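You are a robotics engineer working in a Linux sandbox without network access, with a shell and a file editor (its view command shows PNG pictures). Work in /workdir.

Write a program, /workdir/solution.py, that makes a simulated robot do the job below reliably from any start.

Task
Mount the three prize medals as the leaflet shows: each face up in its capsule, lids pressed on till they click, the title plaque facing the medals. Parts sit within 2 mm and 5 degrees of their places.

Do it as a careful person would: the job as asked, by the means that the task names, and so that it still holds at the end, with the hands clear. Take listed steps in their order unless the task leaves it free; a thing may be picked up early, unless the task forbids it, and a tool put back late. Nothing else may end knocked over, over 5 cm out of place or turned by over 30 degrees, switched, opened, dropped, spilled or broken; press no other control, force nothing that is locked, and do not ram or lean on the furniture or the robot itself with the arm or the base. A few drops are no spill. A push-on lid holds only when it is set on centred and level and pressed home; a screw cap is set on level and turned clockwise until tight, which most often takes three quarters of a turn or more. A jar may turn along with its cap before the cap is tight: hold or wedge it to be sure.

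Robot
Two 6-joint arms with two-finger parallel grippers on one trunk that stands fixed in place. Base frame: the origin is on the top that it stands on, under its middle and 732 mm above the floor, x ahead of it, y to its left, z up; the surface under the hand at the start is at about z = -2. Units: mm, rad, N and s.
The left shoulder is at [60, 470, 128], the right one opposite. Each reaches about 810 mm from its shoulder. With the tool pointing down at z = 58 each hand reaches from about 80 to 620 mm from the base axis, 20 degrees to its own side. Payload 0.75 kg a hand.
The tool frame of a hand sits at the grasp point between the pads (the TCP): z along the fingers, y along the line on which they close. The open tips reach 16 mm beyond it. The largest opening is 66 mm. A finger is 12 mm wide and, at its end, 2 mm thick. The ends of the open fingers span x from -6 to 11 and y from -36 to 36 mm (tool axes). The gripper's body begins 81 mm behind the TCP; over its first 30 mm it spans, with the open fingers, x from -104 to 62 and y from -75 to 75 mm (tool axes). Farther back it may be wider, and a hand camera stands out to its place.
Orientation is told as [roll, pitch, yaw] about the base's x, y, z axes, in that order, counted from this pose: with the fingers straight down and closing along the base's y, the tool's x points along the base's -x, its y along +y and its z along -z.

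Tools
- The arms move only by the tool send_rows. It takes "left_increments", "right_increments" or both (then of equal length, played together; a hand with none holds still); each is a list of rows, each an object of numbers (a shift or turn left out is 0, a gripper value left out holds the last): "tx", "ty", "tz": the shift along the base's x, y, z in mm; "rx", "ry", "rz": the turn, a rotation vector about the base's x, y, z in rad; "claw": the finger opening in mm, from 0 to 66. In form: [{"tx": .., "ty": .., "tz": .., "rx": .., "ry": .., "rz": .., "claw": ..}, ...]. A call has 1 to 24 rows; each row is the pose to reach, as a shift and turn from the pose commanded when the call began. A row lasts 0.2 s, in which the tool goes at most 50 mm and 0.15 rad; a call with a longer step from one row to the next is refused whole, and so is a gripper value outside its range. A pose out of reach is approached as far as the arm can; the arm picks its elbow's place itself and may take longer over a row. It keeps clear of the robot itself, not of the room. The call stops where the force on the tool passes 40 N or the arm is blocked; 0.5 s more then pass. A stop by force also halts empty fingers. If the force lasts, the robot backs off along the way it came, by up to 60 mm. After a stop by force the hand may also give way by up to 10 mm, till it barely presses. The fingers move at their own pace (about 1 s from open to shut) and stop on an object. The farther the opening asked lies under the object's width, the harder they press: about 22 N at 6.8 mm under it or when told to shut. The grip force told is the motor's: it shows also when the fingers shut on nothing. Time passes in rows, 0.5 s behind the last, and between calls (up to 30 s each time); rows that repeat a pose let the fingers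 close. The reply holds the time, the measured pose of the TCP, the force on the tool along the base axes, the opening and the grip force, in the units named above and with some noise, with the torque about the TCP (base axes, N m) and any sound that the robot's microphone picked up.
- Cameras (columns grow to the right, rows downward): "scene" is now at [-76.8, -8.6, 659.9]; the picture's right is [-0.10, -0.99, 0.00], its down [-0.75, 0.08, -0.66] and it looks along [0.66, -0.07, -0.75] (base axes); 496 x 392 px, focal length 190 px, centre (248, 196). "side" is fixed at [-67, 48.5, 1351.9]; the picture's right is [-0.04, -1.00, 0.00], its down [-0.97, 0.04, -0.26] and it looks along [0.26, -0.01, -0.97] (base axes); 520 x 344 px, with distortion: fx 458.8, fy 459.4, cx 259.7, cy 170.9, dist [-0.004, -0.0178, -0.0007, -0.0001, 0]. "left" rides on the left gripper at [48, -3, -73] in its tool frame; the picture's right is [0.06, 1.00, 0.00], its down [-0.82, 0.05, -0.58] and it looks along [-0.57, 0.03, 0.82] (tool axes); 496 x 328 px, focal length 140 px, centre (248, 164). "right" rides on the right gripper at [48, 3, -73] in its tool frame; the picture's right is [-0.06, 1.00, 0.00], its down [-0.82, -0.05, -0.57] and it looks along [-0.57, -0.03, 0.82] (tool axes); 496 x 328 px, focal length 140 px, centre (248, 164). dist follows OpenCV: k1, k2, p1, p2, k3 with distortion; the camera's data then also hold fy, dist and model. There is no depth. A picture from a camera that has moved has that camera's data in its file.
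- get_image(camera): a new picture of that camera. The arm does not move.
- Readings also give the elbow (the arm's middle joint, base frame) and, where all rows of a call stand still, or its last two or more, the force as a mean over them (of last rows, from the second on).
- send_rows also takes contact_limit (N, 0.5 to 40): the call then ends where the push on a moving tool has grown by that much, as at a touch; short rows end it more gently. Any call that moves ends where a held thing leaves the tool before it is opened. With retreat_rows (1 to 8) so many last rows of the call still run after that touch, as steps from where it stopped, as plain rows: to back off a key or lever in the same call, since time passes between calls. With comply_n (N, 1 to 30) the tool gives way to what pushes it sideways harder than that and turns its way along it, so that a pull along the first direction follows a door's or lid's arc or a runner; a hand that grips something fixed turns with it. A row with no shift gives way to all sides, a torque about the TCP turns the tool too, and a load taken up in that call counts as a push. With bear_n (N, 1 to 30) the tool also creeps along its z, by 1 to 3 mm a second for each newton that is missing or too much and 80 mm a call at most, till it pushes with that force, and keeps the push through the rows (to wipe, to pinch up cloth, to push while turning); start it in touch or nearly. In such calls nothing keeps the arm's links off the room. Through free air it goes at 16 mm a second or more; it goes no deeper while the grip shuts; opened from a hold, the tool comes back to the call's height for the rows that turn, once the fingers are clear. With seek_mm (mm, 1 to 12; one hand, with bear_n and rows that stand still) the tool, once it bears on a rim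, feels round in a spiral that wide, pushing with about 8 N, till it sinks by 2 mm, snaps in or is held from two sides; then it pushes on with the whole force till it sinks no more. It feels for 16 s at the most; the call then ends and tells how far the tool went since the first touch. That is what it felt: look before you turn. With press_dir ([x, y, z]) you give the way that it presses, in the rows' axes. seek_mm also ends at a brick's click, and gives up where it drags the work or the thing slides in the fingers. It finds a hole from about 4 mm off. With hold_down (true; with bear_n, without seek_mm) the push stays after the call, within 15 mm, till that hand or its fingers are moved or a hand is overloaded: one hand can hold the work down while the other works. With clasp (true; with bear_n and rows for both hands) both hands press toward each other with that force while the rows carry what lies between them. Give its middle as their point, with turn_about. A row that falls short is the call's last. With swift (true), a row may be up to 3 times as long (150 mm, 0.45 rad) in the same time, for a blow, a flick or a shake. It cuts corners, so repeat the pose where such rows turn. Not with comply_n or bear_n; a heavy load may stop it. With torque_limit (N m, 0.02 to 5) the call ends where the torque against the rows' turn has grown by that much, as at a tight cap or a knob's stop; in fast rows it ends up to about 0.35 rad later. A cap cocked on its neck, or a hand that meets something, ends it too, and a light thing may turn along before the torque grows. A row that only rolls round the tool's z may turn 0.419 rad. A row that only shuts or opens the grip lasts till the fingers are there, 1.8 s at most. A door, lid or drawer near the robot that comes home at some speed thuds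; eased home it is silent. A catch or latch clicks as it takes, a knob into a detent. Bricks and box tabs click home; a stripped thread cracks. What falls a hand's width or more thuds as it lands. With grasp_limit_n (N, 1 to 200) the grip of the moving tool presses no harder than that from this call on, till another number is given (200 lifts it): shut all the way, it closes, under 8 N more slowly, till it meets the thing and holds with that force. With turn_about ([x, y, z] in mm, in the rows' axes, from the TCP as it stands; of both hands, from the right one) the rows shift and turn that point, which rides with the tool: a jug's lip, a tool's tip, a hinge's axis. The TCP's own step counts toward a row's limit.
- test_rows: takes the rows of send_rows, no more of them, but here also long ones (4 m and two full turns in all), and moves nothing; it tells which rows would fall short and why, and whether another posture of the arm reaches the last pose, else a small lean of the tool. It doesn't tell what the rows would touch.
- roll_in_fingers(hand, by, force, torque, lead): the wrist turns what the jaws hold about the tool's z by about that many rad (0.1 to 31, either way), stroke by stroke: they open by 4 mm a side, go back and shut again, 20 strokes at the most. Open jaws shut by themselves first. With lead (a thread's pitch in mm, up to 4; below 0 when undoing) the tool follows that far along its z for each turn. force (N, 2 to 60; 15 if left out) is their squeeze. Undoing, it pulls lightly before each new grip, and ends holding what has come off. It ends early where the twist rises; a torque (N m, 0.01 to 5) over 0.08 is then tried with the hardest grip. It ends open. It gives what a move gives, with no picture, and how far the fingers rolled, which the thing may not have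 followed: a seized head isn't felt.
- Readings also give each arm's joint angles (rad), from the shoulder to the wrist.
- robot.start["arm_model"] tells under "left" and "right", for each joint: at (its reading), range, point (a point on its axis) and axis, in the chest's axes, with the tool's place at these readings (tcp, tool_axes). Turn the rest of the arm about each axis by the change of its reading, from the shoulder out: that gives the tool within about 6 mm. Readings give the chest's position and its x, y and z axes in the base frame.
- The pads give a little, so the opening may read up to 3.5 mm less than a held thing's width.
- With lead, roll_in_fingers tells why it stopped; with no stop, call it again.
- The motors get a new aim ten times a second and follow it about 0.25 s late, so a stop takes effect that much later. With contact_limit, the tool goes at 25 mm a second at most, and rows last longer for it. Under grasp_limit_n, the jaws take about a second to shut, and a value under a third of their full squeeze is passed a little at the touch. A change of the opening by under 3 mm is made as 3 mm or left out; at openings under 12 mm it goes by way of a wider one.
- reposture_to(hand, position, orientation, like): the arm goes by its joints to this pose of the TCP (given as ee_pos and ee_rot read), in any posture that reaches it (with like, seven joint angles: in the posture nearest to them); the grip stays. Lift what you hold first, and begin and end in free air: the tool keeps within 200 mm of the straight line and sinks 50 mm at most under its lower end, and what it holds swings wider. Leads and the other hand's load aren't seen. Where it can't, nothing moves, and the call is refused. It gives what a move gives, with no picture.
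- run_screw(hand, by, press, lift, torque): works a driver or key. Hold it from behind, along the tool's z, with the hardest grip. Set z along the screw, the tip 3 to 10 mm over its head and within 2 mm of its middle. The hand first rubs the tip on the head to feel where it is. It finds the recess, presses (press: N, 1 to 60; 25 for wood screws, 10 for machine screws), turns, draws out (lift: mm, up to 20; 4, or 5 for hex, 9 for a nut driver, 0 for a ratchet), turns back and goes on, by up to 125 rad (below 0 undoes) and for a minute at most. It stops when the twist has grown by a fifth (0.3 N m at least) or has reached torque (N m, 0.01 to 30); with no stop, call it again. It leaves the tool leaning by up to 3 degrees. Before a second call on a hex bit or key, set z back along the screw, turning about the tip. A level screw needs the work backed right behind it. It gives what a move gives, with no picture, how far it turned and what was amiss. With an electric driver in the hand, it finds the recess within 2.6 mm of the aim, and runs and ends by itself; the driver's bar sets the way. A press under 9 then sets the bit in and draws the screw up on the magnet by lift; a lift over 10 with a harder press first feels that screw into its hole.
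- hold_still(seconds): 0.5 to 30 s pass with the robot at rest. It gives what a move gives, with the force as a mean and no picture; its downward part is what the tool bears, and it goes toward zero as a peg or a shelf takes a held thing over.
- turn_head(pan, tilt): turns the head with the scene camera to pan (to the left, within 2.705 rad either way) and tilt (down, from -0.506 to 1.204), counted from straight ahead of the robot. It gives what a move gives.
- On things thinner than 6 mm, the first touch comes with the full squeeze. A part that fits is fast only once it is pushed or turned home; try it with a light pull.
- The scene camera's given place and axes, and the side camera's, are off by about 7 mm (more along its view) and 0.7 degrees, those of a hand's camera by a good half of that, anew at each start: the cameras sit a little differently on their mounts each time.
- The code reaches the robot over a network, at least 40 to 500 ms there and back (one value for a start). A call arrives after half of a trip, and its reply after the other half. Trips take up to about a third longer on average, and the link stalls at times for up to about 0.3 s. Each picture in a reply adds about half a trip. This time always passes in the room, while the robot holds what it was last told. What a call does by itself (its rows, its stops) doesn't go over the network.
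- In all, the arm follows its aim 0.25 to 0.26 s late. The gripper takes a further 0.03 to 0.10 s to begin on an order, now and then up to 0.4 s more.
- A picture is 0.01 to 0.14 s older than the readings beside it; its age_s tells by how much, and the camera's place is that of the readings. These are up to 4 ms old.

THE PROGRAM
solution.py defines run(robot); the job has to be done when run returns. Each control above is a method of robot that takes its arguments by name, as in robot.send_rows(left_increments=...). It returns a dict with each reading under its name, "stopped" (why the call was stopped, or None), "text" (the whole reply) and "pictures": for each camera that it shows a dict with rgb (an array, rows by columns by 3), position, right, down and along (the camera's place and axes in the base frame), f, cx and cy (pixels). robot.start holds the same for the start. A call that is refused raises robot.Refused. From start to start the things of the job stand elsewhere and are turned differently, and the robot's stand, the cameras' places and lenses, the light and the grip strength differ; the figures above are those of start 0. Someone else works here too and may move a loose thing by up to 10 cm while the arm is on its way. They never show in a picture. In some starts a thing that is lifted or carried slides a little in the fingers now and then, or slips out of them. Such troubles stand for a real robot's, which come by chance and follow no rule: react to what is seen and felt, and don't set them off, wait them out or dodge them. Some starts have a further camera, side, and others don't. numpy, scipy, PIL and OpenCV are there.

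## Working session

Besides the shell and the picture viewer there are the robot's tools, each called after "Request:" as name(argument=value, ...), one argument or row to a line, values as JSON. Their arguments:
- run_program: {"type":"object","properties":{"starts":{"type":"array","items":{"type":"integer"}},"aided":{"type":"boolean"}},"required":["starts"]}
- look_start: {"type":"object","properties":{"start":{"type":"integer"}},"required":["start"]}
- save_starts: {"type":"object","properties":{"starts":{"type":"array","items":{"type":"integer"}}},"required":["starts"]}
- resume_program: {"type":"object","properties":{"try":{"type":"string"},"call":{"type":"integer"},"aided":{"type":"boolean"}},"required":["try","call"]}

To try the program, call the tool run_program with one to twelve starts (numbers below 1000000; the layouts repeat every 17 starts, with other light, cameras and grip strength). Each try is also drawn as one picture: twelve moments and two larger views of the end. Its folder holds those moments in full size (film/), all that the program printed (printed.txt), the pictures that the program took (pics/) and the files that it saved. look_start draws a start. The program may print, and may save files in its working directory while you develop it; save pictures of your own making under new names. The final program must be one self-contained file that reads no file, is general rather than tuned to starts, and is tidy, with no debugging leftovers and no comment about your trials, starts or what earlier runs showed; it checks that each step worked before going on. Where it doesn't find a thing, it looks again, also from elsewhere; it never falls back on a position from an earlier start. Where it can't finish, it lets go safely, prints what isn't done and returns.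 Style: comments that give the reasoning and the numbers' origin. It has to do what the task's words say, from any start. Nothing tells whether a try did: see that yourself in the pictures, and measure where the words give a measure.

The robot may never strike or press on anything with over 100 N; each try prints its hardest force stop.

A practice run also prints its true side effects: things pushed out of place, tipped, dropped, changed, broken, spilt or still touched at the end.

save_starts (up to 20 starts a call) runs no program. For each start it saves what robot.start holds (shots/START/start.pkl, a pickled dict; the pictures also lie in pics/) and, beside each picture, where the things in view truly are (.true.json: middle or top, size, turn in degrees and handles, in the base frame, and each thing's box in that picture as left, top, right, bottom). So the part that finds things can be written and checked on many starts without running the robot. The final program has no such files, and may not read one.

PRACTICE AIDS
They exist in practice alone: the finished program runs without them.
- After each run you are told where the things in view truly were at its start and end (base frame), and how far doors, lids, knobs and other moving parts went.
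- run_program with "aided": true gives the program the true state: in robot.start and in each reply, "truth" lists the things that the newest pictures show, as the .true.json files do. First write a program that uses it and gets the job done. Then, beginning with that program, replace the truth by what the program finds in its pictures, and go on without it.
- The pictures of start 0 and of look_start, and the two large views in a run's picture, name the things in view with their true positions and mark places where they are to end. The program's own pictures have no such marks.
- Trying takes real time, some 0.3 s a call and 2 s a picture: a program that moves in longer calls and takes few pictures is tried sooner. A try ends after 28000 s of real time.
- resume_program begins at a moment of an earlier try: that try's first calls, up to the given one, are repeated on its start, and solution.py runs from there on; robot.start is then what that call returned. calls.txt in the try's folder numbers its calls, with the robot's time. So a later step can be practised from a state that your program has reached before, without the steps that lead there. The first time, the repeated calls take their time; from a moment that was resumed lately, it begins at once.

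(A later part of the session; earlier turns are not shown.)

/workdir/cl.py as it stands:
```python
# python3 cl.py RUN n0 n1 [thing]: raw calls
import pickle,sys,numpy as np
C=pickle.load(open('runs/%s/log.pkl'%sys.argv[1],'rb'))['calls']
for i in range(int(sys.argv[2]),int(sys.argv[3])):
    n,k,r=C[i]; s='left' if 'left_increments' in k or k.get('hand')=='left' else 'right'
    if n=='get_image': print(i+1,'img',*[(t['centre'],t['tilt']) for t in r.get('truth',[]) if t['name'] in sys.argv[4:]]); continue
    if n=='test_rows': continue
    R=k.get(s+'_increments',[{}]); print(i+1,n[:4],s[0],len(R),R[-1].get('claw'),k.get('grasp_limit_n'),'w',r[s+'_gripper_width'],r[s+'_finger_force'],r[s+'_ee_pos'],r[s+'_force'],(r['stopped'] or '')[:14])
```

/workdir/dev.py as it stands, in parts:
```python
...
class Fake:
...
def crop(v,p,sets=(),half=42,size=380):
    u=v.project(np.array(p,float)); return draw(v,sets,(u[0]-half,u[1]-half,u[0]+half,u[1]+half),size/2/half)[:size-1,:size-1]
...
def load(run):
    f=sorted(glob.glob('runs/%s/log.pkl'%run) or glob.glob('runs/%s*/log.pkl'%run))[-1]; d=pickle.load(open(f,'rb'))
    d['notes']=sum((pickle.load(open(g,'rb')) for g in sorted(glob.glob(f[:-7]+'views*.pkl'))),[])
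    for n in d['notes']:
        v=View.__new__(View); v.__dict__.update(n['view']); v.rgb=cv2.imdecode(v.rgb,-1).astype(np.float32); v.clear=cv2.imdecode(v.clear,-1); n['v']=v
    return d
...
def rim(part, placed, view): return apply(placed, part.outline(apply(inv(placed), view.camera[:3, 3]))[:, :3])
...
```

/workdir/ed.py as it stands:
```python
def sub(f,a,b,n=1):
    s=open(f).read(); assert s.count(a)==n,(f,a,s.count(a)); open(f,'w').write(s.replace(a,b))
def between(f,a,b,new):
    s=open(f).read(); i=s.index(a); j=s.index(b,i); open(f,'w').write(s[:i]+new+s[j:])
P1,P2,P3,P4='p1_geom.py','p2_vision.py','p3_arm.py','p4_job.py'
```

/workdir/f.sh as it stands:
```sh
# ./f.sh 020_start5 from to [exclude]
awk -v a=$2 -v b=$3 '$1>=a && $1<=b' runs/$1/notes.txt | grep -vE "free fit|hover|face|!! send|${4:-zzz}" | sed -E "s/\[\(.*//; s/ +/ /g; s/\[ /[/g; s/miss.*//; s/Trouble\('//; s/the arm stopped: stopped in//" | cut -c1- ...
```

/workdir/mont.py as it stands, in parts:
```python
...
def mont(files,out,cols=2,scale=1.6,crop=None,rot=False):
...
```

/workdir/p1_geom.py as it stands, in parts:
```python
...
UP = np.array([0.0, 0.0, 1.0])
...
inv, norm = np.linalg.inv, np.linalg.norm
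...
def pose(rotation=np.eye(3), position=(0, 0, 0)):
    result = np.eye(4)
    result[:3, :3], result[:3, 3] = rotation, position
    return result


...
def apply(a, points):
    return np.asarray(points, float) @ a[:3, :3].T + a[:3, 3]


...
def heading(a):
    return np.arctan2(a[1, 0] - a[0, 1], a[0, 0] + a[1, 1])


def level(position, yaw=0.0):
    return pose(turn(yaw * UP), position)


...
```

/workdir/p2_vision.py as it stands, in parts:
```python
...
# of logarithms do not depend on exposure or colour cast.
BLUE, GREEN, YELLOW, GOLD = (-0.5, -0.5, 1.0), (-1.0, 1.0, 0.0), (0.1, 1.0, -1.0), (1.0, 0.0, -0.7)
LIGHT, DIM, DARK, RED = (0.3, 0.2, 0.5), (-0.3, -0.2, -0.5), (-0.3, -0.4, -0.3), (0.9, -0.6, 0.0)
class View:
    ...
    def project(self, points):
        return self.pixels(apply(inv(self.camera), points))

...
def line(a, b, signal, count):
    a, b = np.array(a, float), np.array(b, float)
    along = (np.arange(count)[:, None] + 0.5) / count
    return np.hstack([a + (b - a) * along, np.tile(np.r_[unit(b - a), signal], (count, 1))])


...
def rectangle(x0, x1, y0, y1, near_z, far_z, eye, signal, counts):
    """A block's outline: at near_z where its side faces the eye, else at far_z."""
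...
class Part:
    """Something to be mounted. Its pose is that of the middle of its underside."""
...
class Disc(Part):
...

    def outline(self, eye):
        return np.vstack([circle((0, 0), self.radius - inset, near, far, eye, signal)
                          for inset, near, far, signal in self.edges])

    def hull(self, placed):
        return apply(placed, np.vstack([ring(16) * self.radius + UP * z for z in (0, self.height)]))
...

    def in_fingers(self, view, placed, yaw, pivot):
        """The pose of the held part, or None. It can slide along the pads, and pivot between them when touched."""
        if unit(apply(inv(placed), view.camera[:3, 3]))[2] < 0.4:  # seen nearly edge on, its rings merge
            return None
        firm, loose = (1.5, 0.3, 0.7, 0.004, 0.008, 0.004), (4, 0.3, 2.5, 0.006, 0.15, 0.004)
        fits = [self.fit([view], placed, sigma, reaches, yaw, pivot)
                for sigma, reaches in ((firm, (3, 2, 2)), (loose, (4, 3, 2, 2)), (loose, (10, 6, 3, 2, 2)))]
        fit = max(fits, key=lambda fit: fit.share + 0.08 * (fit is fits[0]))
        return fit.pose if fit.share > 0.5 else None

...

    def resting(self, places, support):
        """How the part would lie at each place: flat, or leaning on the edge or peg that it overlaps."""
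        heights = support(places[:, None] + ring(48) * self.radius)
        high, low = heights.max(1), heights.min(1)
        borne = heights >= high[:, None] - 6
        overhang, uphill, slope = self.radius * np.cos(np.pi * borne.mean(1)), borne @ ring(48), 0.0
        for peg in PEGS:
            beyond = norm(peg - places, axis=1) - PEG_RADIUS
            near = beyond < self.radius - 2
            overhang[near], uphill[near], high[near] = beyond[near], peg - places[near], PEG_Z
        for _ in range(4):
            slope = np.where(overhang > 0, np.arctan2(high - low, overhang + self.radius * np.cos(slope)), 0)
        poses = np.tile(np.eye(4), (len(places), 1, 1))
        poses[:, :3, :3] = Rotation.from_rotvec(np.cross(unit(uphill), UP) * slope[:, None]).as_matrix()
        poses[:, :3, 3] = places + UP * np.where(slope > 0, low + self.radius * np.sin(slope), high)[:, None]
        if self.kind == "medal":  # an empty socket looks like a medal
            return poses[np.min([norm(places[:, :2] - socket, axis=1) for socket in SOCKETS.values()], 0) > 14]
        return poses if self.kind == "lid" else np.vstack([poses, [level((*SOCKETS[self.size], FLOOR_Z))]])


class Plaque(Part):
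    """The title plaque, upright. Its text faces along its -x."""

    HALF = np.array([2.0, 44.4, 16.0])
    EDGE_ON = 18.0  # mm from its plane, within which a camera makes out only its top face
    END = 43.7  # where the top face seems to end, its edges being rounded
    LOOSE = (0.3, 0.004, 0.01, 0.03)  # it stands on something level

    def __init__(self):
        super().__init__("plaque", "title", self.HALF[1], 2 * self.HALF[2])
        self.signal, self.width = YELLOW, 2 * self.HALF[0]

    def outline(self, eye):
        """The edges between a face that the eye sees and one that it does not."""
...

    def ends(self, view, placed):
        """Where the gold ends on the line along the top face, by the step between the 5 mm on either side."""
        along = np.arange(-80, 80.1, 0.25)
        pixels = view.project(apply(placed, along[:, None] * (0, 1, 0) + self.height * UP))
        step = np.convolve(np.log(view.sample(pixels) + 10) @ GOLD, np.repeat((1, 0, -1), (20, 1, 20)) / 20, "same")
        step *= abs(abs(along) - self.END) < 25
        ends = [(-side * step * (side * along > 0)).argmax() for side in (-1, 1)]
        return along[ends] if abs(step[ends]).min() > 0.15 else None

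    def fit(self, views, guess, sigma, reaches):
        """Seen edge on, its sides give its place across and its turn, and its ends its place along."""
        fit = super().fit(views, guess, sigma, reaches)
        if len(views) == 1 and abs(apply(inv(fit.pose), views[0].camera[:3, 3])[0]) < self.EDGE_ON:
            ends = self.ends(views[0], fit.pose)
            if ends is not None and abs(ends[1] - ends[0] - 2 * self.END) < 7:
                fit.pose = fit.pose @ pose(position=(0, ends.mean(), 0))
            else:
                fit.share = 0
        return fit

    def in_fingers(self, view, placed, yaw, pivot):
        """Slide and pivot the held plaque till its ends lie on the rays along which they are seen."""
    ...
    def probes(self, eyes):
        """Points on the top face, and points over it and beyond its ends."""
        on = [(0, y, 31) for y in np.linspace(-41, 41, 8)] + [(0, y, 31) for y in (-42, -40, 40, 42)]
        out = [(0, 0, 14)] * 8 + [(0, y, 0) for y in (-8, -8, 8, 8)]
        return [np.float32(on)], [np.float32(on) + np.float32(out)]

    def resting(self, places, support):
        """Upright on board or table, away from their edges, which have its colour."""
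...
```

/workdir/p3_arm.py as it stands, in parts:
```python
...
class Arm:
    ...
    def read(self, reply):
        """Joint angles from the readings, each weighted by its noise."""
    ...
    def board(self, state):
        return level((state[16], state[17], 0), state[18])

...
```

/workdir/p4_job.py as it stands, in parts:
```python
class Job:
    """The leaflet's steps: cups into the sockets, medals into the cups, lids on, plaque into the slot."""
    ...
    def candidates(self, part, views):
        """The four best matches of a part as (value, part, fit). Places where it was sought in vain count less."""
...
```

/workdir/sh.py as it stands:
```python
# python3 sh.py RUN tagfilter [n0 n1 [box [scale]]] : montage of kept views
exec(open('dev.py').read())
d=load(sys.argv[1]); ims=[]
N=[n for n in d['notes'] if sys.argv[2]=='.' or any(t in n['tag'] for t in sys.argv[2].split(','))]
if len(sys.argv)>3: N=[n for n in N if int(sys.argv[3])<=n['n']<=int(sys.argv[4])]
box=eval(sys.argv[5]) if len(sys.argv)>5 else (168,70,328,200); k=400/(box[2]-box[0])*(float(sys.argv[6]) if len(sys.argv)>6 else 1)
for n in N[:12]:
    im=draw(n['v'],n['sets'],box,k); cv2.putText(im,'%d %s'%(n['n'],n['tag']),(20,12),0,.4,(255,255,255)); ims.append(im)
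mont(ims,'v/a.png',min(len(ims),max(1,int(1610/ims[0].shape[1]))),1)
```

View /workdir/v/a.png

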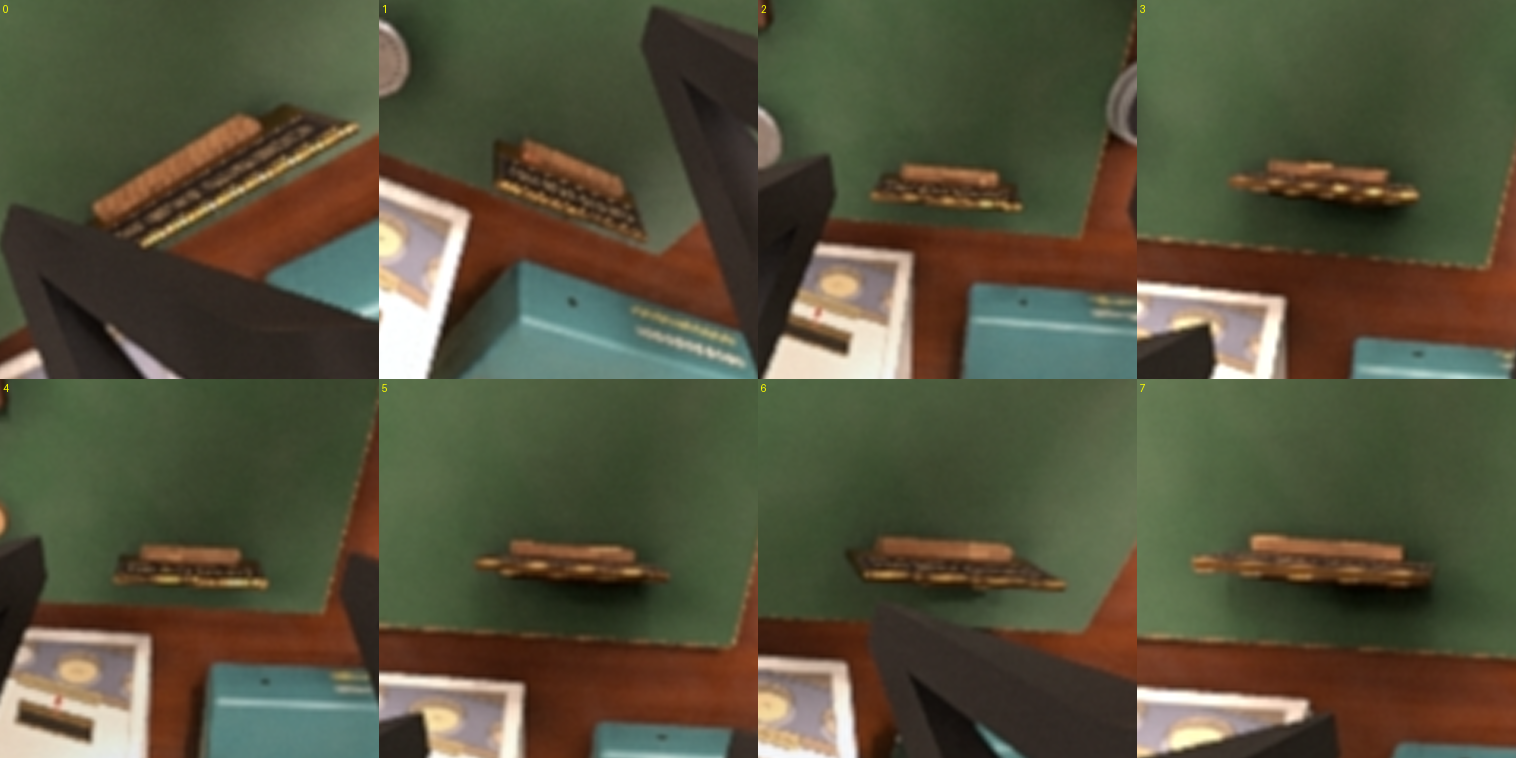

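```bash
cd /workdir && mkdir -p old/v7 && cp p?_*.py old/v7/ && cat ed.py && grep -n "YELLOW\|EDGE_ON" p?_*.py && cat > e.py <<'E'
from ed import *
s=open(P2).read()
a=s.index('    def outline(self, eye):\n        """The edges between a face'); b=s.index('    def ends(self, view, placed):')
s=s[:a]+'''    def outline(self, eye):
        """The sides of the bright top face. The other faces are dark, and the rack hides their foot."""
        return np.vstack([line(self.HALF * (s, -s, 2), self.HALF * (s, s, 2), GOLD, 16) for s in (1, -1)])

'''+s[b:]
a=s.index('        """Seen edge on, its sides give'); b=s.index('    def in_fingers(self, view, placed, yaw, pivot):\n        """Slide')
s=s[:a]+'''        """The top face's sides give its place across and its turn, and its ends its place along."""
        fit = super().fit(views, guess, sigma, reaches)
        seen = [self.ends(view, fit.pose) for view in views]
        seen = [ends for ends in seen if ends is not None and abs(ends[1] - ends[0] - 2 * self.END) < 7]
        if seen:
            fit.pose = fit.pose @ pose(position=(0, np.mean(seen), 0))
        else:
            fit.share = 0
        return fit

'''+s[b:]
a=s.index('        """Points on the top face, and points over it'); b=s.index('    def resting(self, places, support):\n        """Upright')
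s=s[:a]+'''        """Points along the top, and points on the board behind and before it, or beyond its ends."""
        on = np.float32([(0, y, 30) for y in (*np.linspace(-38, 38, 8), -40, -38, 38, 40)])
        beyond = [(0, y, 0) for y in (-12, -12, 12, 12)]
        return [on], [on + np.float32([side] * 8 + beyond) for side in ((10, 0, 0), (-18, 0, -30))]

'''+s[b:]
s=s.replace('    EDGE_ON = 18.0  # mm from its plane, within which a camera makes out only its top face\n','')
s=s.replace('self.signal, self.width = YELLOW,','self.signal, self.width = GOLD,')
s=s.replace('BLUE, GREEN, YELLOW, GOLD = (-0.5, -0.5, 1.0), (-1.0, 1.0, 0.0), (0.1, 1.0, -1.0), (1.0, 0.0, -0.7)','BLUE, GREEN, GOLD = (-0.5, -0.5, 1.0), (-1.0, 1.0, 0.0), (1.0, 0.0, -0.7)')
open(P2,'w').write(s)
E
cat > t8.py <<'E'
# plaque detection over all logged runs
exec(open('dev.py').read())
for r in sorted(sum((glob.glob('runs/%s*/log.pkl'%a) for a in sys.argv[1:]),[])):
    r=r.split('/')[1]
    d=load(r); J=Job(Fake(d['start'])); P=J.parts[-1]
    V=[n['v'] for n in d['notes'] if n['tag']=='survey']
    if not V: continue
    n=[n for n in d['notes'] if n['S'] is not None][0]; S=n['S']
    c=apply(inv(S),[m for m in d['notes'] if 'title plaque' in m['truth']][0]['truth']['title plaque']['centre'])-16*UP
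    out=['%.2f/%.2f %s'%(v,f.share,np.round(f.pose[:2,3]-c[:2],1)) for v,p,f in J.candidates(P,V)]
    M=[m for m in d['notes'] if m['tag']=='measure' and m.get('name')=='title plaque'][:2]
    ms=[]
    for m,(sp,re) in zip(M,((4,(8,4,2,2)),(2,(6,4,2,2)))):
        f=P.fit([m['v']],level(c+(2,-2,0.5)),(sp,sp,*P.LOOSE),re); ms.append('%.2f %s eye %.0f'%(f.share,np.round(f.pose[:2,3]-c[:2],1),m['v'].camera[0,3]-c[0]))
    print(r[4:],*out,'|',*ms)
E
python3 e.py; python3 t8.py 026 025 024 023
```

```text
def sub(f,a,b,n=1):
    s=open(f).read(); assert s.count(a)==n,(f,a,s.count(a)); open(f,'w').write(s.replace(a,b))
def between(f,a,b,new):
    s=open(f).read(); i=s.index(a); j=s.index(b,i); open(f,'w').write(s[:i]+new+s[j:])
P1,P2,P3,P4='p1_geom.py','p2_vision.py','p3_arm.py','p4_job.py'
p2_vision.py:3:BLUE, GREEN, YELLOW, GOLD = (-0.5, -0.5, 1.0), (-1.0, 1.0, 0.0), (0.1, 1.0, -1.0), (1.0, 0.0, -0.7)
p2_vision.py:310:    EDGE_ON = 18.0  # mm from its plane, within which a camera makes out only its top face
p2_vision.py:316:        self.signal, self.width = YELLOW, 2 * self.HALF[0]
p2_vision.py:320:        if abs(eye[0]) < self.EDGE_ON:
p2_vision.py:328:                rows.append(line(a + middle, b + middle, YELLOW, int(norm(b - a) / 5) + 6))
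p2_vision.py:343:        if len(views) == 1 and abs(apply(inv(fit.pose), views[0].camera[:3, 3])[0]) < self.EDGE_ON:
start100 0.21/0.49 [-0.5 -0.6] | 0.66 [-1.4  0.2] eye -11 0.62 [-0.4 -3.3] eye -8
start101 0.24/0.55 [-2.7 -0.6] 0.16/0.46 [-2.1 -0.2] | 0.62 [-2.3  1.1] eye -5 0.00 [-0.5 -1.8] eye -3
start102 0.24/0.55 [-1.3  1. ] 0.14/0.40 [-3.8 -3.5] | 0.53 [-0.7  1.3] eye -2 0.59 [-0.3  1.5] eye -3
start103 0.28/0.62 [-1.   0.9] 0.17/0.47 [-0.3 -0.1] 0.17/0.46 [-0.6  0.9] | 0.72 [0.6 2.3] eye -7 0.50 [0.2 2.7] eye -1
start104 0.27/0.50 [-1.8 -1.5] 0.20/0.44 [-0.8 -1.7] | 0.69 [-0.2  0. ] eye -5 0.72 [-0.1  0.2] eye -3
start105 0.26/0.48 [-0.8  1.3] | 0.78 [-1.8  0.7] eye -0 0.62 [-0.7  1. ] eye -2
start106 0.27/0.43 [-2.1 -0.3] 0.19/0.46 [-1.5 -1.3] 0.19/0.52 [-2.1  0.1] | 0.75 [-1.2  0.3] eye -5 0.62 [-1.3  0. ] eye -3
start107 0.31/0.70 [-1.1 -1.9] 0.23/0.63 [-1.3 -1.6] 0.20/0.47 [-0.3 -4.8] | 0.69 [-0.2 -0.6] eye -8 0.56 [-0.2  0. ] eye -5
start108 0.24/0.62 [-3.1 -0.9] 0.16/0.50 [-2. -0.] | 0.72 [-1.5  1.4] eye -8 0.66 [-1.2  2.1] eye -4
start109 0.26/0.57 [-1.2 -0.5] | 0.69 [-0.2 -0.2] eye -6 0.72 [-0.1  0.8] eye -4
start110 0.27/0.53 [-2.4 -1.3] | 0.69 [-1.3  0.5] eye -4 0.53 [-0.9  0.5] eye -4
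start111 0.30/0.62 [-1.4 -1.3] 0.22/0.57 [-1.   0.2] | 0.66 [-2.1 -0.2] eye -8 0.00 [-0.6 -1.9] eye -7
start112 0.28/0.55 [-0.8 -3.4] 0.18/0.44 [-0.6 -7.1] 0.18/0.47 [-0.1  0.1] | 0.47 [-0.8 -0.1] eye 0 0.69 [-0.1  0.3] eye 1
start113 0.21/0.48 [-0.4 -3.9] | 0.59 [-0.2  0.2] eye -3 0.59 [0.5 0.4] eye -2
start114 0.31/0.71 [-1.1 -3.6] 0.21/0.60 [-1.  -3.8] 0.17/0.42 [-0.9  0.1] | 0.62 [-1.2 -0.6] eye -8 0.75 [-1.4 -0.2] eye -6
start115 0.26/0.53 [-2.4 -1.9] 0.17/0.48 [-6.3 -3.6] | 0.62 [-1.4 -0.7] eye -4 0.62 [-1.1 -0.6] eye -2
start116 0.23/0.51 [-1.4 -1.8] 0.16/0.45 [-0.5 -2.2] | 0.75 [ 0.2 -2.1] eye -8 0.66 [-0.  -1.8] eye -5
start117 0.27/0.59 [-3.8 -1.1] 0.16/0.40 [-2.6 -1.4] | 0.72 [-2.9 -0.7] eye -9 0.00 [-0.9 -1.8] eye -3
start118 0.23/0.52 [-2.8 -1.3] | 0.72 [-1.7  0.6] eye -9 0.59 [-1.7  1.3] eye -7
start119 0.26/0.46 [-3.5 -2.5] 0.21/0.49 [-0.8 -3.7] 0.20/0.48 [-0.8 -1.5] | 0.56 [-0.7 -0.3] eye -1 0.66 [-0.2  0.2] eye -0
start120 0.30/0.65 [-2.5 -1.8] 0.19/0.48 [-2.5 -1.9] 0.18/0.48 [-3.  -1.9] | 0.72 [-0.9  1.5] eye -12 0.59 [-0.7  2. ] eye -8
start121 0.23/0.44 [-0.3 -0.5] | 0.69 [ 1.2 -0.4] eye -5 0.56 [0.9 0.4] eye -2
start122 0.25/0.52 [-2.2 -0.4] | 0.62 [-0.8  1.4] eye -7 0.59 [-0.8  1.9] eye -6
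start123 0.29/0.59 [-3.3 -1. ] 0.21/0.53 [-1.9 -2. ] | 0.78 [-1.7  0.9] eye -9 0.00 [-1.1 -1.8] eye -7
start124 0.18/0.42 [-0.1 -0.7] | 0.69 [-0.2  1.3] eye -6 0.59 [0.  2.3] eye -4
start125 0.18/0.45 [-2.  -0.3] | 0.56 [-0.9  0.2] eye -4 0.59 [-0.9  0.7] eye -3
start126 0.28/0.73 [-0.9 -0.5] 0.19/0.57 [-0.8 -0.7] 0.18/0.60 [-0.3  0.6] | 0.72 [1.3 0.9] eye -3 0.62 [0.8 1. ] eye -1
start127 0.30/0.57 [-0.4 -0.3] 0.21/0.42 [-0.4 -0.6] 0.21/0.49 [0.  0.2] | 0.75 [0.1 1.3] eye -5 0.56 [-0.2  1.5] eye -3
start128 0.27/0.49 [-3.1 -1.1] 0.21/0.45 [-1.4  0.4] | 0.78 [-1.1 -2. ] eye -6 0.62 [-0.9 -1.5] eye -3
start129 0.33/0.71 [-1.4 -1.9] 0.21/0.53 [-0.3 -2.9] 0.21/0.55 [-0.2 -0.4] | 0.53 [-0.6 -0.5] eye -1 0.59 [-0.  -0.4] eye -1
start130 0.24/0.59 [-6.2 -4.2] 0.21/0.50 [-1.1 -2.4] | 0.69 [-0.2  0.3] eye -8 0.62 [-0.2  1. ] eye -5
start131 0.26/0.53 [-1.6 -1.8] 0.17/0.48 [-1.5 -2. ] 0.17/0.49 [-1.4 -0.2] | 0.78 [-0.9 -2.1] eye -9 0.62 [-0.6 -1.8] eye -6
start132 0.30/0.68 [-2.4 -2.2] 0.20/0.53 [-2.4 -2.1] | 0.78 [-0.9 -0.6] eye -6 0.69 [-0.7 -0.7] eye -4
start133 0.28/0.66 [-0.4 -1.6] 0.18/0.44 [-0.3  2.5] | 0.75 [ 1.1 -0.7] eye -7 0.72 [ 1.3 -0.9] eye -3
start134 0.28/0.59 [-4.1 -1.9] 0.19/0.50 [-3.2 -2.1] | 0.81 [-2.1  0.8] eye -7 0.56 [-1.7  0.8] eye -4
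start135 0.30/0.53 [-2.4 -1.7] 0.22/0.51 [-1.9 -1.8] 0.21/0.49 [-2.3  0.1] | 0.69 [-1.5  0.6] eye -7 0.56 [-1.3  0.4] eye -3
start136 0.24/0.58 [-3.   0.8] 0.14/0.45 [-2.8 -1.2] 0.14/0.41 [-2.7  0.9] | 0.50 [-2.1  1. ] eye -1 0.69 [-0.8  1.2] eye -3
start137 0.28/0.67 [-2.1 -1.5] 0.17/0.44 [-1.1 -1.6] 0.17/0.40 [-1.1 -0.5] | 0.72 [-1.4 -0.2] eye -8 0.56 [-1.2 -0.2] eye -3
start138 0.28/0.50 [-0.6  0.2] | 0.53 [-0.1 -0.5] eye -3 0.69 [ 0.5 -0.2] eye -4
start139 0.32/0.68 [-2.5 -1.3] 0.23/0.53 [-2.  -1.5] | 0.56 [-1.9  0.9] eye -3 0.66 [-1.1  0.9] eye -1
start140 0.29/0.58 [-3.8 -0.4] 0.20/0.47 [-2.9 -0.1] 0.20/0.47 [-2.5 -0.8] | 0.78 [-1.9  0.4] eye -6 0.69 [-2.2  1.3] eye -2
start141 0.27/0.60 [-1.1 -1.2] 0.16/0.42 [-4.4 -0.1] | 0.81 [-0.1  0.4] eye -7 0.59 [-0.   0.8] eye -3
start142 0.27/0.56 [-3.  -0.9] | 0.66 [-2.1  0.5] eye -2 0.69 [-1.4  0.8] eye -4
start143 0.25/0.41 [-5.3 -5. ] | 0.69 [-0.4 -0.1] eye -4 0.53 [-0.7  0.6] eye -1
start144 0.26/0.66 [-2.  -0.3] | 0.56 [-0.3  0.9] eye -3 0.53 [0.1 1.2] eye -3
start145 0.27/0.64 [-6.4 -3.7] 0.22/0.53 [-0.9 -2.4] | 0.69 [-2.8  0.4] eye -4 0.59 [-1.3 -2.8] eye -7
start146 0.22/0.62 [-2.8 -1.6] |
start147 0.27/0.57 [-2.  -0.6] 0.18/0.47 [-1.2 -1.7] 0.16/0.42 [-2.3 -0.6] | 0.62 [-1.9 -0.3] eye -1 0.59 [-0.4  0.4] eye -2
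```

```bash
cd /workdir && cat > x3.py <<'E'
exec(open('dev.py').read())
ims=[]
for r in sys.argv[1:]:
    d=load(r); P=Plaque()
    M=[m for m in d['notes'] if m['tag']=='measure' and m.get('name')=='title plaque'][:2]
    for m in M:
        v=m['v']; c=m['fit'][:3,3]+32*UP
        ims.append(crop(v,c,[v.project(rim(P,m['fit'],v))],70,380))
mont(ims[:12],'v/a.png',4,1)
E
python3 x3.py 023_start101 023_start111 024_start117 026_start145 026_start144 025_start124
```

```text
(no output)
```

View /workdir/v/a.png

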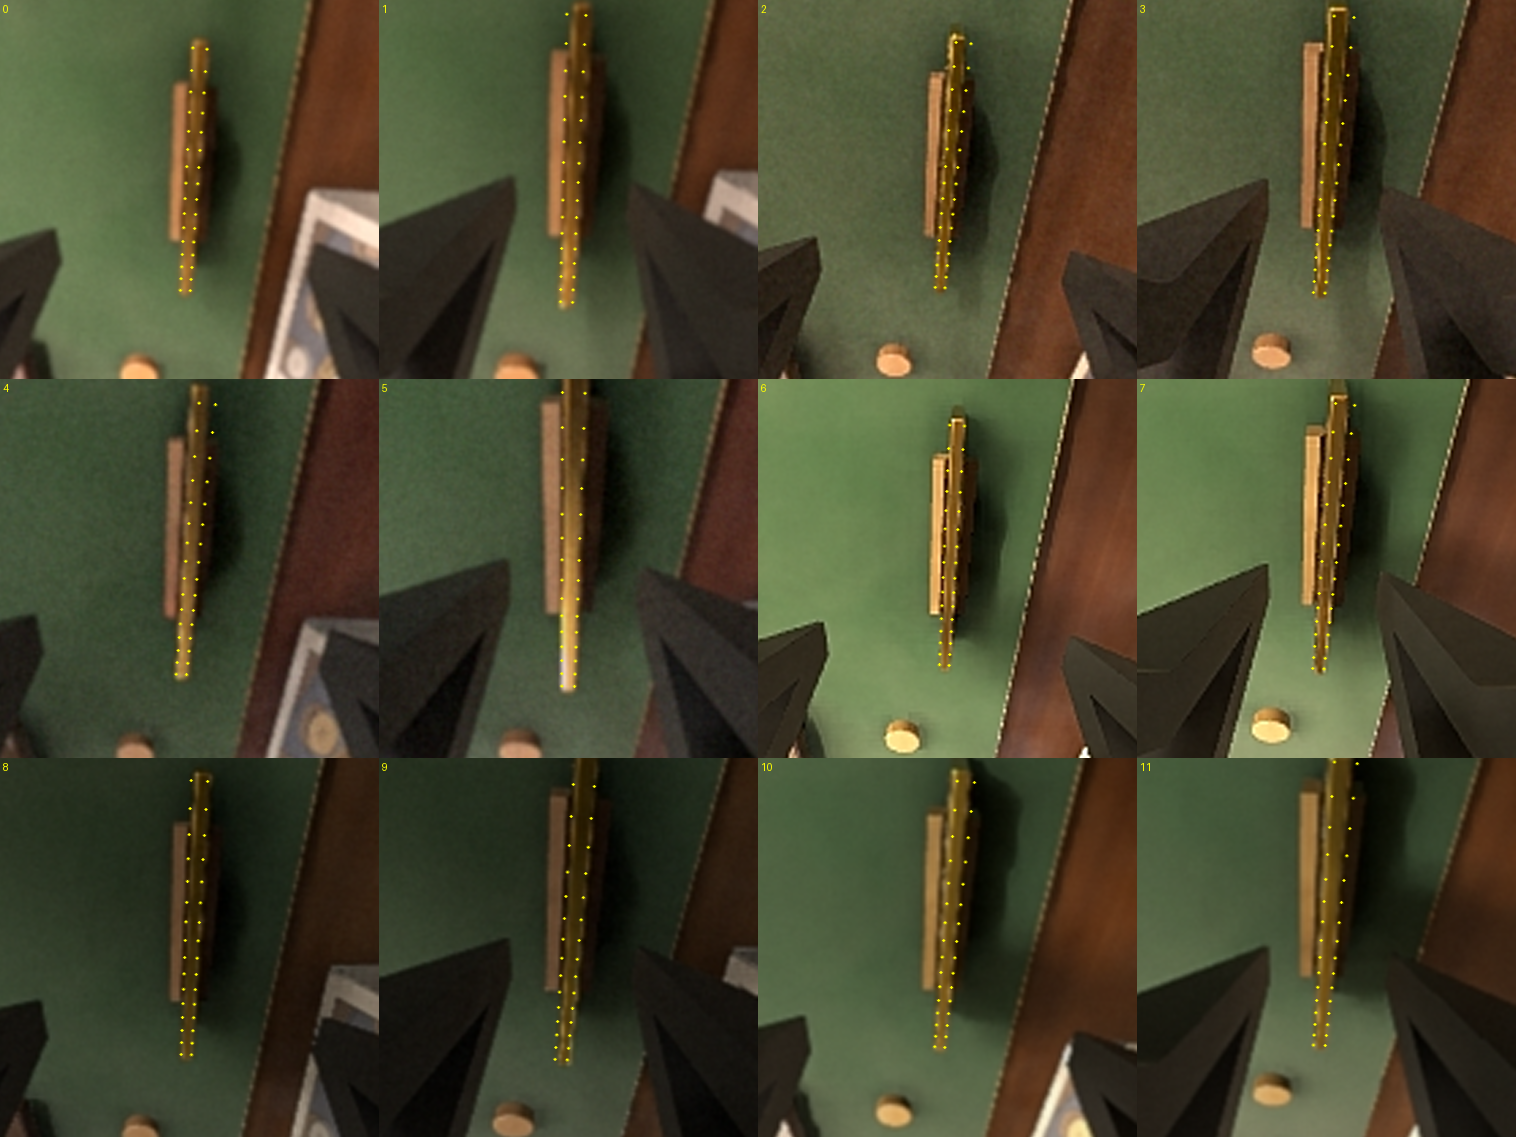

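```bash
cd /workdir && cat > e.py <<'E'
from ed import *
between(P2,'        """The sides of the bright top face.','    def ends(self','''        """The parts that stand out of the rack, whose wood has its colour, and show against the board."""
        x, y, _ = self.HALF
        rows = rectangle(-x, x, -y, y, 0, self.height, eye, -np.array(GREEN), (1, 50))
        return rows[(abs(rows[:, 1]) > 33) & (abs(rows[:, 1]) < 43)]

''')
sub(P2,"The top face's sides give its place","Its sides give its place")
E
python3 e.py; python3 t8.py 026 025 024 023 | cut -c1-150
```

```text
start100 0.21/0.62 [-1.3 -0.6] | 0.80 [-1.4  0.3] eye -11 0.00 [ 1.2 -2. ] eye -8
start101 0.22/0.49 [-1.2 -0.3] | 0.95 [-2.7  1.1] eye -5 0.75 [-1.8  1.3] eye -3
start102 0.24/0.73 [0.5 1. ] 0.14/0.51 [-5.1 -3.8] | 0.90 [-0.8  1.4] eye -2 0.90 [-0.6  1.6] eye -3
start103 0.27/0.83 [-0.3  0.8] | 0.85 [-0.1  2.4] eye -7 0.65 [-0.8  2.7] eye -1
start104 0.26/0.84 [-0.1 -1.5] | 1.00 [-0.8  0.1] eye -5 0.90 [-0.8  0.2] eye -3
start105 0.24/0.72 [0.5 1.2] | 0.80 [-1.7  0.6] eye -0 0.75 [-1.1  1.1] eye -2
start106 0.25/0.76 [-1.8 -0.6] | 1.00 [-2.  -0.1] eye -5 0.85 [-1.8 -0.1] eye -3
start107 0.26/0.76 [-0.3 -1.6] 0.17/0.50 [-5.3 -5.1] | 0.85 [ 0.4 -0.4] eye -8 0.50 [-0.3  0. ] eye -5
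start108 0.22/0.61 [-1.5 -0.6] | 0.90 [-2.1  1.5] eye -8 0.85 [-1.8  2.1] eye -4
start109 0.24/0.67 [ 0.4 -0.4] | 0.95 [-0.5 -0.2] eye -6 0.95 [-0.4  0.9] eye -4
start110 0.28/0.80 [-0.6 -0.8] | 0.90 [-2.   0.5] eye -4 0.70 [-1.2  0.6] eye -4
start111 0.29/0.78 [-1.2 -1.2] | 0.70 [-2.1 -0.2] eye -8 0.50 [-0.7  0.2] eye -7
start112 0.30/0.93 [-0.6 -1.5] | 0.95 [-0.7  0. ] eye 0 0.75 [0.1 0.3] eye 1
start113 0.30/0.82 [-0.4 -1.6] | 0.75 [-0.9  0.1] eye -3 0.70 [-0.3  0.2] eye -2
start114 0.27/0.72 [-1.1 -3.5] | 0.90 [-1.3 -0.7] eye -8 0.70 [-1.3 -0.3] eye -6
start115 0.26/0.71 [-0.9 -1.8] 0.15/0.54 [-6.7 -4.7] | 0.95 [-1.6 -0.8] eye -4 0.80 [-0.9 -0.6] eye -2
start116 0.22/0.67 [-0.5 -1.9] | 0.90 [-0. -2.] eye -8 0.85 [ 0.2 -1.8] eye -5
start117 0.27/0.76 [-2.3 -0.9] | 0.95 [-3.  -0.5] eye -9 0.00 [-0.1 -1.9] eye -3
start118 0.20/0.52 [-2.  -1.4] | 0.85 [-2.   0.7] eye -9 0.00 [-1.  -1.9] eye -7
start119 0.25/0.51 [-2.2 -1.9] | 0.80 [-0.3  0. ] eye -1 0.65 [-0.2  0.3] eye -0
start120 0.27/0.83 [-0.9 -1.6] 0.13/0.46 [-6.8 -4.5] | 0.85 [-0.9  1.6] eye -12 0.75 [-0.2  2. ] eye -8
start121 0.25/0.74 [ 0.4 -0.6] | 1.00 [ 0.6 -0.2] eye -5 0.95 [0.4 0.5] eye -2
start122 0.23/0.57 [-2.  -0.5] | 1.00 [-1.4  1.2] eye -7 0.80 [-0.1  1.9] eye -6
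start123 0.29/0.88 [-2.6 -1. ] | 0.95 [-2.2  0.9] eye -9 0.75 [-1.   0.7] eye -7
start124 0.17/0.44 [ 0.2 -0.5] | 0.80 [-0.2  1.4] eye -6 0.65 [ 1.6 -0.2] eye -4
start125 0.18/0.62 [-0.2  0.1] | 0.95 [-1.7  0.3] eye -4 0.90 [-1.6  0.7] eye -3
start126 0.24/0.60 [0.8 0.8] 0.15/0.50 [-0.3 19. ] | 0.85 [0.9 0.9] eye -3 0.90 [0.7 1. ] eye -1
start127 0.29/0.81 [ 0.4 -0.1] | 0.95 [-0.4  1.4] eye -5 0.80 [-0.5  1.8] eye -3
start128 0.28/0.91 [-1.5  0.6] | 0.75 [-1.3 -1.9] eye -6 0.75 [-1.  -1.5] eye -3
start129 0.29/0.80 [-0.4 -1.7] | 1.00 [-0.5 -0.5] eye -1 0.95 [-0.5 -0.4] eye -1
start130 0.29/0.89 [-0.9 -2. ] 0.13/0.43 [-4.8 -2.4] | 0.95 [-0.8  0.1] eye -8 0.70 [0.2 0.8] eye -5
start131 0.24/0.51 [-1.1 -1.8] | 0.75 [-0.8 -2. ] eye -9 0.80 [-0.8 -1.8] eye -6
start132 0.27/0.89 [-1.  -2.2] 0.15/0.50 [-5.2 -3.3] | 0.95 [-1.1 -0.6] eye -6 0.95 [-1.1 -0.7] eye -4
start133 0.27/0.66 [ 0.2 -1.7] 0.15/0.49 [-4.2 -5. ] | 0.95 [ 1.1 -0.7] eye -7 0.80 [ 1.1 -0.7] eye -3
start134 0.26/0.80 [-2.6 -1.6] | 0.85 [-2.4  0.8] eye -7 0.70 [-1.4  0.9] eye -4
start135 0.28/0.83 [-2.6 -1.8] | 1.00 [-1.9  0.4] eye -7 0.75 [-1.7  0.4] eye -3
start136 0.23/0.68 [-1.2  0.7] | 0.70 [-1.6  0.9] eye -1 0.85 [-1.1  1.4] eye -3
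start137 0.29/0.79 [-1.1 -1.4] | 0.90 [-1.9 -0.2] eye -8 0.80 [-1.3 -0.1] eye -3
start138 0.31/0.93 [ 0.4 -0.2] | 1.00 [-0.1 -0.5] eye -3 0.95 [ 0.2 -0.2] eye -4
start139 0.33/0.96 [-1.7 -1.3] | 0.85 [-1.9  0.9] eye -3 0.85 [-1.1  0.9] eye -1
start140 0.24/0.60 [-4.4 -1.9] | 1.00 [-2.5  0.4] eye -6 0.85 [-2.   1.3] eye -2
start141 0.23/0.65 [-0.  -1.4] 0.16/0.51 [-3.8 -5.3] 0.15/0.53 [-4.2  1.1] | 0.80 [0.  0.6] eye -7 0.40 [ 0.9 -1. ] eye -3
start142 0.27/0.74 [-1.7 -0.7] 0.16/0.52 [-6.1  3.6] | 0.80 [-1.4  0.4] eye -2 0.80 [-1.4  0.8] eye -4
start143 0.24/0.53 [-2.6 -3.4] | 0.95 [-1.1 -0.2] eye -4 0.80 [-0.8  0.6] eye -1
start144 0.22/0.62 [-0.7  0. ] | 0.90 [-0.3  0.9] eye -3 0.75 [-0.1  1.4] eye -3
start145 0.30/0.83 [-1.3 -1.7] | 0.75 [-3.4  0.4] eye -4 0.80 [-2.3  0.7] eye -7
start146 0.23/0.76 [-0.8 -1.6] |
start147 0.28/0.82 [-1.2 -0.5] 0.14/0.46 [-6.8 -5. ] | 1.00 [-1.5 -0.3] eye -1 0.90 [-0.9  0.4] eye -2
```

```bash
cd /workdir && cat > e.py <<'E'
from ed import *
between(P2,'        """Its sides give its place across','    def in_fingers(self, view, placed, yaw, pivot):\n        """Slide','''        """In the view that shows it best, its sides give its place across and its turn, its ends its place along."""
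        fits = [Part.fit(self, [view], guess, sigma, reaches) for view in views]
        for view, fit in zip(views, fits):
            ends = self.ends(view, fit.pose)
            if ends is not None and abs(ends[1] - ends[0] - 2 * self.END) < 7:
                fit.pose = fit.pose @ pose(position=(0, ends.mean(), 0))
            else:
                fit.share = 0
        return max(fits, key=lambda fit: fit.share)

''')
sub('t8.py',"    ms=[]\n","    ms=[]; g=level(c+(3,-3,0.5),0.05)\n")
sub('t8.py',"level(c+(2,-2,0.5)),(sp,sp,*P.LOOSE),re);","g,(sp,sp,*P.LOOSE),re); f=P.fit([m['v']],level((*f.pose[:2,3],0),heading(f.pose)),(1.5,1.5,.3,.003,.003,.03),(2,2)); g=f.pose;")
sub('t8.py',"eye %.0f'%(f.share,np.round(f.pose[:2,3]-c[:2],1),m['v'].camera[0,3]-c[0])","yaw %.1f'%(f.share,np.round(f.pose[:2,3]-c[:2],1),heading(f.pose)*57.3)")
E
python3 e.py; python3 t8.py 026 025 024 023 | cut -c1-150
```

```text
start100 0.24/0.80 [-2.3 -0.1] | 0.70 [-2.  -0.2] yaw -0.2 0.70 [-1.7  0.3] yaw -0.3
start101 0.25/0.80 [-0.9 -0. ] | 0.80 [-2.6  0.9] yaw 0.2 0.95 [-2.5  1. ] yaw -0.0
start102 0.24/0.83 [0.3 0.8] 0.15/0.67 [-5.3 -1.8] | 1.00 [-0.7  1. ] yaw 0.0 0.90 [-0.5  1.2] yaw 0.1
start103 0.28/0.94 [0.2 0.1] | 0.85 [-0.2  2. ] yaw 0.3 0.95 [-0.4  2.4] yaw -0.3
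start104 0.28/1.00 [ 0.4 -1.1] | 0.90 [-0.8  0.1] yaw 0.3 1.00 [-0.6  0.4] yaw 0.2
start105 0.24/0.92 [0.1 1.4] 0.14/0.42 [-3.8 -1.3] | 0.85 [-1.7  0.3] yaw 0.3 0.80 [-1.3  0.6] yaw -0.0
start106 0.28/1.00 [-1.7 -0.3] 0.16/0.42 [-4.9 -5.3] | 0.95 [-1.9 -0.1] yaw 0.0 0.95 [-1.9 -0.1] yaw 0.1
start107 0.28/0.92 [-0.1 -1. ] 0.17/0.60 [-4.9 -2.7] | 0.70 [ 0.  -0.5] yaw -0.1 0.50 [-0.6  0.1] yaw -0.3
start108 0.26/0.85 [-2.3 -0.7] | 0.85 [-2.   1.3] yaw -0.3 0.90 [-1.9  1.6] yaw -0.0
start109 0.26/0.90 [-0.1 -0.7] | 0.90 [-0.5 -0.6] yaw 0.0 0.90 [-0.4  0.4] yaw -0.0
start110 0.29/0.85 [-1.  -1.3] 0.16/0.83 [-6.3 -2.8] | 0.90 [-1.8  0.6] yaw 0.5 0.80 [-2.1  0.8] yaw -0.0
start111 0.30/0.93 [-1.2  0.5] 0.17/0.42 [-4.1 14.3] | 0.60 [-1.8 -0.2] yaw -0.8 0.75 [-2.9  0.5] yaw -0.4
start112 0.29/1.00 [-0.5 -0.8] | 0.90 [-0.7  0.1] yaw -0.1 0.80 [-0.1  0.2] yaw -0.6
start113 0.30/0.83 [-0.6 -1.9] | 0.70 [-1.   0.2] yaw -0.1 0.85 [-0.5  0.3] yaw -0.4
start114 0.29/0.95 [-0.4 -1.6] | 0.75 [-1.4 -0.6] yaw -0.0 0.70 [-1.4 -0.1] yaw 0.1
start115 0.27/0.80 [-0.9 -1.1] 0.18/0.83 [-6.8 -6.2] | 0.80 [-1.4 -0.6] yaw -0.0 0.85 [-1.6 -0.6] yaw 0.1
start116 0.24/0.90 [-0.9 -1. ] | 0.90 [-0. -2.] yaw 0.4 0.85 [ 0.1 -1.6] yaw 0.4
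start117 0.27/0.80 [-2.1 -0.4] 0.12/0.42 [-4.5 -3. ] | 0.90 [-3.  -0.9] yaw 0.2 0.65 [-2.6 -0.8] yaw -0.4
start118 0.21/0.73 [-1.8 -0.9] | 0.80 [-2.1  0.3] yaw -0.6 0.85 [-1.9  0.9] yaw -0.1
start119 0.28/0.83 [-0.8 -5.5] | 0.75 [-0.3 -0.2] yaw -1.0 0.70 [-0.2 -0.2] yaw -0.7
start120 0.32/1.00 [-1.4 -1.6] 0.14/0.45 [-5.2 -2. ] 0.14/0.60 [-6.5 -2.8] | 0.75 [-1.1  1.1] yaw 0.6 0.70 [-0.7  1.5] yaw 0.3
start121 0.29/1.00 [ 0.3 -0.7] | 0.95 [ 0.6 -0.1] yaw 0.0 0.85 [0.6 0.5] yaw -0.1
start122 0.22/0.67 [-2.1  1.9] | 0.95 [-1.5  1. ] yaw 0.0 0.80 [-1.1  1.6] yaw -0.1
start123 0.32/0.95 [-2.9 -1. ] | 0.95 [-2.4  0.8] yaw -0.2 0.75 [-2.4  0.8] yaw -0.4
start124 0.16/0.45 [ 0.8 -1.6] | 0.80 [-0.4  1.4] yaw -0.0 0.70 [-0.5  2.4] yaw -0.2
start125 0.22/0.75 [-0.8  1.5] | 0.90 [-1.6 -0. ] yaw 0.4 0.85 [-1.6  0.2] yaw 0.1
start126 0.29/1.00 [0.7 0. ] 0.14/0.45 [-3.2 -3.6] | 0.90 [1.  0.5] yaw -0.4 0.80 [0.6 0.5] yaw 0.0
start127 0.31/0.90 [ 0.2 -1.1] 0.16/0.42 [-2.4 -3.6] | 0.90 [-0.4  1.4] yaw -0.0 0.85 [-0.4  1.9] yaw -0.1
start128 0.30/0.95 [-1.5 -0.3] 0.14/0.42 [-0.9 18.2] 0.17/0.42 [-3.5  1. ] | 0.75 [-1.3 -1.9] yaw -0.1 0.70 [-1.1 -1.5] yaw -0.7
start129 0.34/0.95 [-0.5 -1.2] | 1.00 [-0.6 -0.4] yaw 0.1 1.00 [-0.6 -0.3] yaw -0.2
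start130 0.27/0.80 [-1.4 -1.6] 0.14/0.55 [-5.  -2.2] | 0.95 [-0.9  0.3] yaw 0.0 0.85 [-0.8  1. ] yaw -0.2
start131 0.28/0.85 [-1.4 -2. ] 0.14/0.42 [-2.9 -3.5] | 0.75 [-1.1 -2. ] yaw -0.5 0.80 [-0.9 -1.7] yaw 0.1
start132 0.25/0.89 [-2.  -2.4] 0.17/0.83 [-5.3 -4.6] | 0.95 [-1.2 -0.6] yaw 0.1 0.85 [-1.1 -0.6] yaw -0.0
start133 0.28/0.93 [ 0.4 -0.8] 0.17/0.75 [-3.5 -3.4] 0.15/0.45 [-0.6  2.5] | 0.75 [ 0.6 -0.7] yaw 0.1 0.90 [ 0.9 -0.6] yaw -0.4
start134 0.26/0.93 [-2.4 -1. ] 0.14/0.47 [-4.3 -1.4] | 0.75 [-2.5  0.3] yaw -0.6 0.65 [-2.   0.5] yaw -0.1
start135 0.29/0.85 [-2.9 -0.3] | 0.95 [-1.9  0.1] yaw -0.1 0.70 [-1.8  0. ] yaw -0.2
start136 0.27/0.95 [-1.6  0.7] | 0.85 [-2.   0.7] yaw 0.2 0.60 [-1.9  1. ] yaw -0.1
start137 0.30/0.92 [-1.1 -0.5] | 0.85 [-1.9 -0.6] yaw -0.0 0.70 [-1.8 -0.4] yaw -0.5
start138 0.31/0.83 [0.1 1. ] | 0.95 [-0.  -0.5] yaw 0.2 0.95 [ 0.1 -0.3] yaw -0.1
start139 0.34/0.95 [-2.1 -0.3] | 1.00 [-2.   0.6] yaw 0.2 0.95 [-1.8  0.5] yaw -0.2
start140 0.31/0.95 [-3.  -0.4] | 0.90 [-2.5  0.2] yaw 0.1 0.95 [-2.4  1.2] yaw -0.2
start141 0.25/0.70 [-0.2 -0.2] 0.16/0.67 [-4.3  0.9] | 0.70 [0.  0.6] yaw 0.1 0.55 [-0.6  1.1] yaw -0.4
start142 0.25/0.65 [-1.6 -0.3] 0.16/0.56 [-6.1  4. ] | 0.75 [-1.5  0.1] yaw -0.9 0.70 [-1.9  0.3] yaw -0.1
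start143 0.30/0.90 [-0.8 -1.8] | 0.75 [-0.4 -0.3] yaw -1.0 0.95 [-0.9  0.3] yaw -0.1
start144 0.27/0.80 [-0.8 -1.1] | 0.90 [-0.3  0.9] yaw 0.1 0.90 [-0.8  1.4] yaw -0.9
start145 0.30/0.75 [-2.2 -1.5] | 0.95 [-3.5  0.5] yaw 0.2 0.65 [-3.6  1.2] yaw -0.9
start146 0.25/0.80 [-1.1 -1.1] |
start147 0.30/0.90 [-1.7  1. ] 0.16/0.75 [-6.7 -6.4] | 1.00 [-1.5 -0.3] yaw 0.1 1.00 [-1.   0.5] yaw 0.1
```

```bash
cd /workdir && ./f.sh 026_start139 50 82; python3 cl.py 026_start139 58 76 "small capsule cup" | cut -c1-200; python3 sh.py 026_start139 . 56 80 "(98,40,398,260)" 1
```

```text
51 sunk [-0.1 1. 0. ] tips 24.60 F [1.7 -1.8 3.8] at [-10.5 1. 16. ] t4.1 TRUE [-10. 0.5 15.9] t0
56 verify 0.99 [-0.1 0.9 -0. ] at [-10.5 0.9 16. ] t0.9 TRUE [-10.2 1. 15.9] t0 
56 PLAN small cup 3.92 left yaw -19.69 lean 1.15 direct False
58 measure 0.92 88 at [175.7 242.1 -4.7] t33.6 TRUE [178. 240.8 -4.7] t32 
61 measure 0.77 147 at [175.3 242.2 -4. ] t33.5 TRUE [178. 240.8 -4.7] t32 
63 pre [-3.4 1.4 0.1] 0.61 err [3.5 -1.9 -0.2] 
65 pre [-3.6 0.8 0. ] 0.67 err [4.1 -1.3 -0. ] 
67 pre [-2.7 0.6 -0.4] 0.72 err [2.6 -1.2 0.5] 
69 pre [-1.4 0.9 0.1] 0.67 err [2.3 -0. 0.2] 
71 pre [-0.3 -0.1 -0.3] 0.76 err [-0.7 0.2 0.3] 
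73 grip 0.00 jump [-1. 0. -0.1]
73 TROUBLE small cup it is not in the fingers')
78 found small cup 0.38 1.00 at [194.4 230.8 -14.7] t1.6 TRUE [196.5 229.6 -14.1] t0
78 HOPELESS small cup Hopeless('neither hand can take it')
79 PLAN medium cup 0.26 left yaw -18.27 lean 0.12 direct True
81 measure 0.93 89 at [94.3 304.5 -0.4] t0.0 TRUE [95.8 305.3 -0.1] t0 

59 send l 5 52.0 None w 51.9 0.1 [414.6, 284.7, 47.8] [-0.3, -1.3, 3.7] 
60 send l 10 None None w 51.9 0.1 [414.1, 285.0, 38.7] [0.6, -0.4, 2.1] 
61 img ([418.0, 278.0, 9.0], 32)
62 send l 10 None None w 51.9 0.1 [415.1, 283.5, 30.5] [0.0, -0.7, 2.2] 
63 img ([418.0, 278.0, 9.0], 32)
64 send l 10 None None w 51.9 0.1 [412.4, 284.8, 32.2] [1.0, -0.1, 3.1] 
65 img ([418.0, 278.0, 9.0], 32)
66 send l 10 None None w 51.9 0.2 [408.8, 284.6, 34.8] [0.2, -1.1, 2.6] 
67 img ([418.0, 278.0, 9.0], 32)
68 send l 10 None None w 51.9 0.0 [406.9, 286.4, 35.2] [0.1, -1.9, 1.2] 
69 img ([418.0, 278.0, 9.0], 32)
70 send l 10 None None w 51.9 0.0 [403.9, 286.3, 37.1] [0.7, -1.0, 2.0] 
71 img ([418.0, 278.0, 9.0], 32)
72 send l 2 None None w 51.9 0.0 [403.4, 286.4, 36.7] [-0.3, -0.7, -0.3] 
73 send l 1 0.0 12 w 0.0 17.4 [402.9, 286.6, 36.8] [1.6, -0.3, 0.0] 
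74 send l 8 None None w 0.0 17.4 [401.8, 288.1, 99.2] [-0.2, 0.0, -4.3] 
75 send l 2 None None w 0.0 17.8 [401.1, 288.0, 98.9] [1.8, 0.7, -1.0] 
76 send l 1 66.0 200 w 65.9 0.0 [400.9, 288.5, 98.5] [-1.8, 0.8, -1.1] 
```

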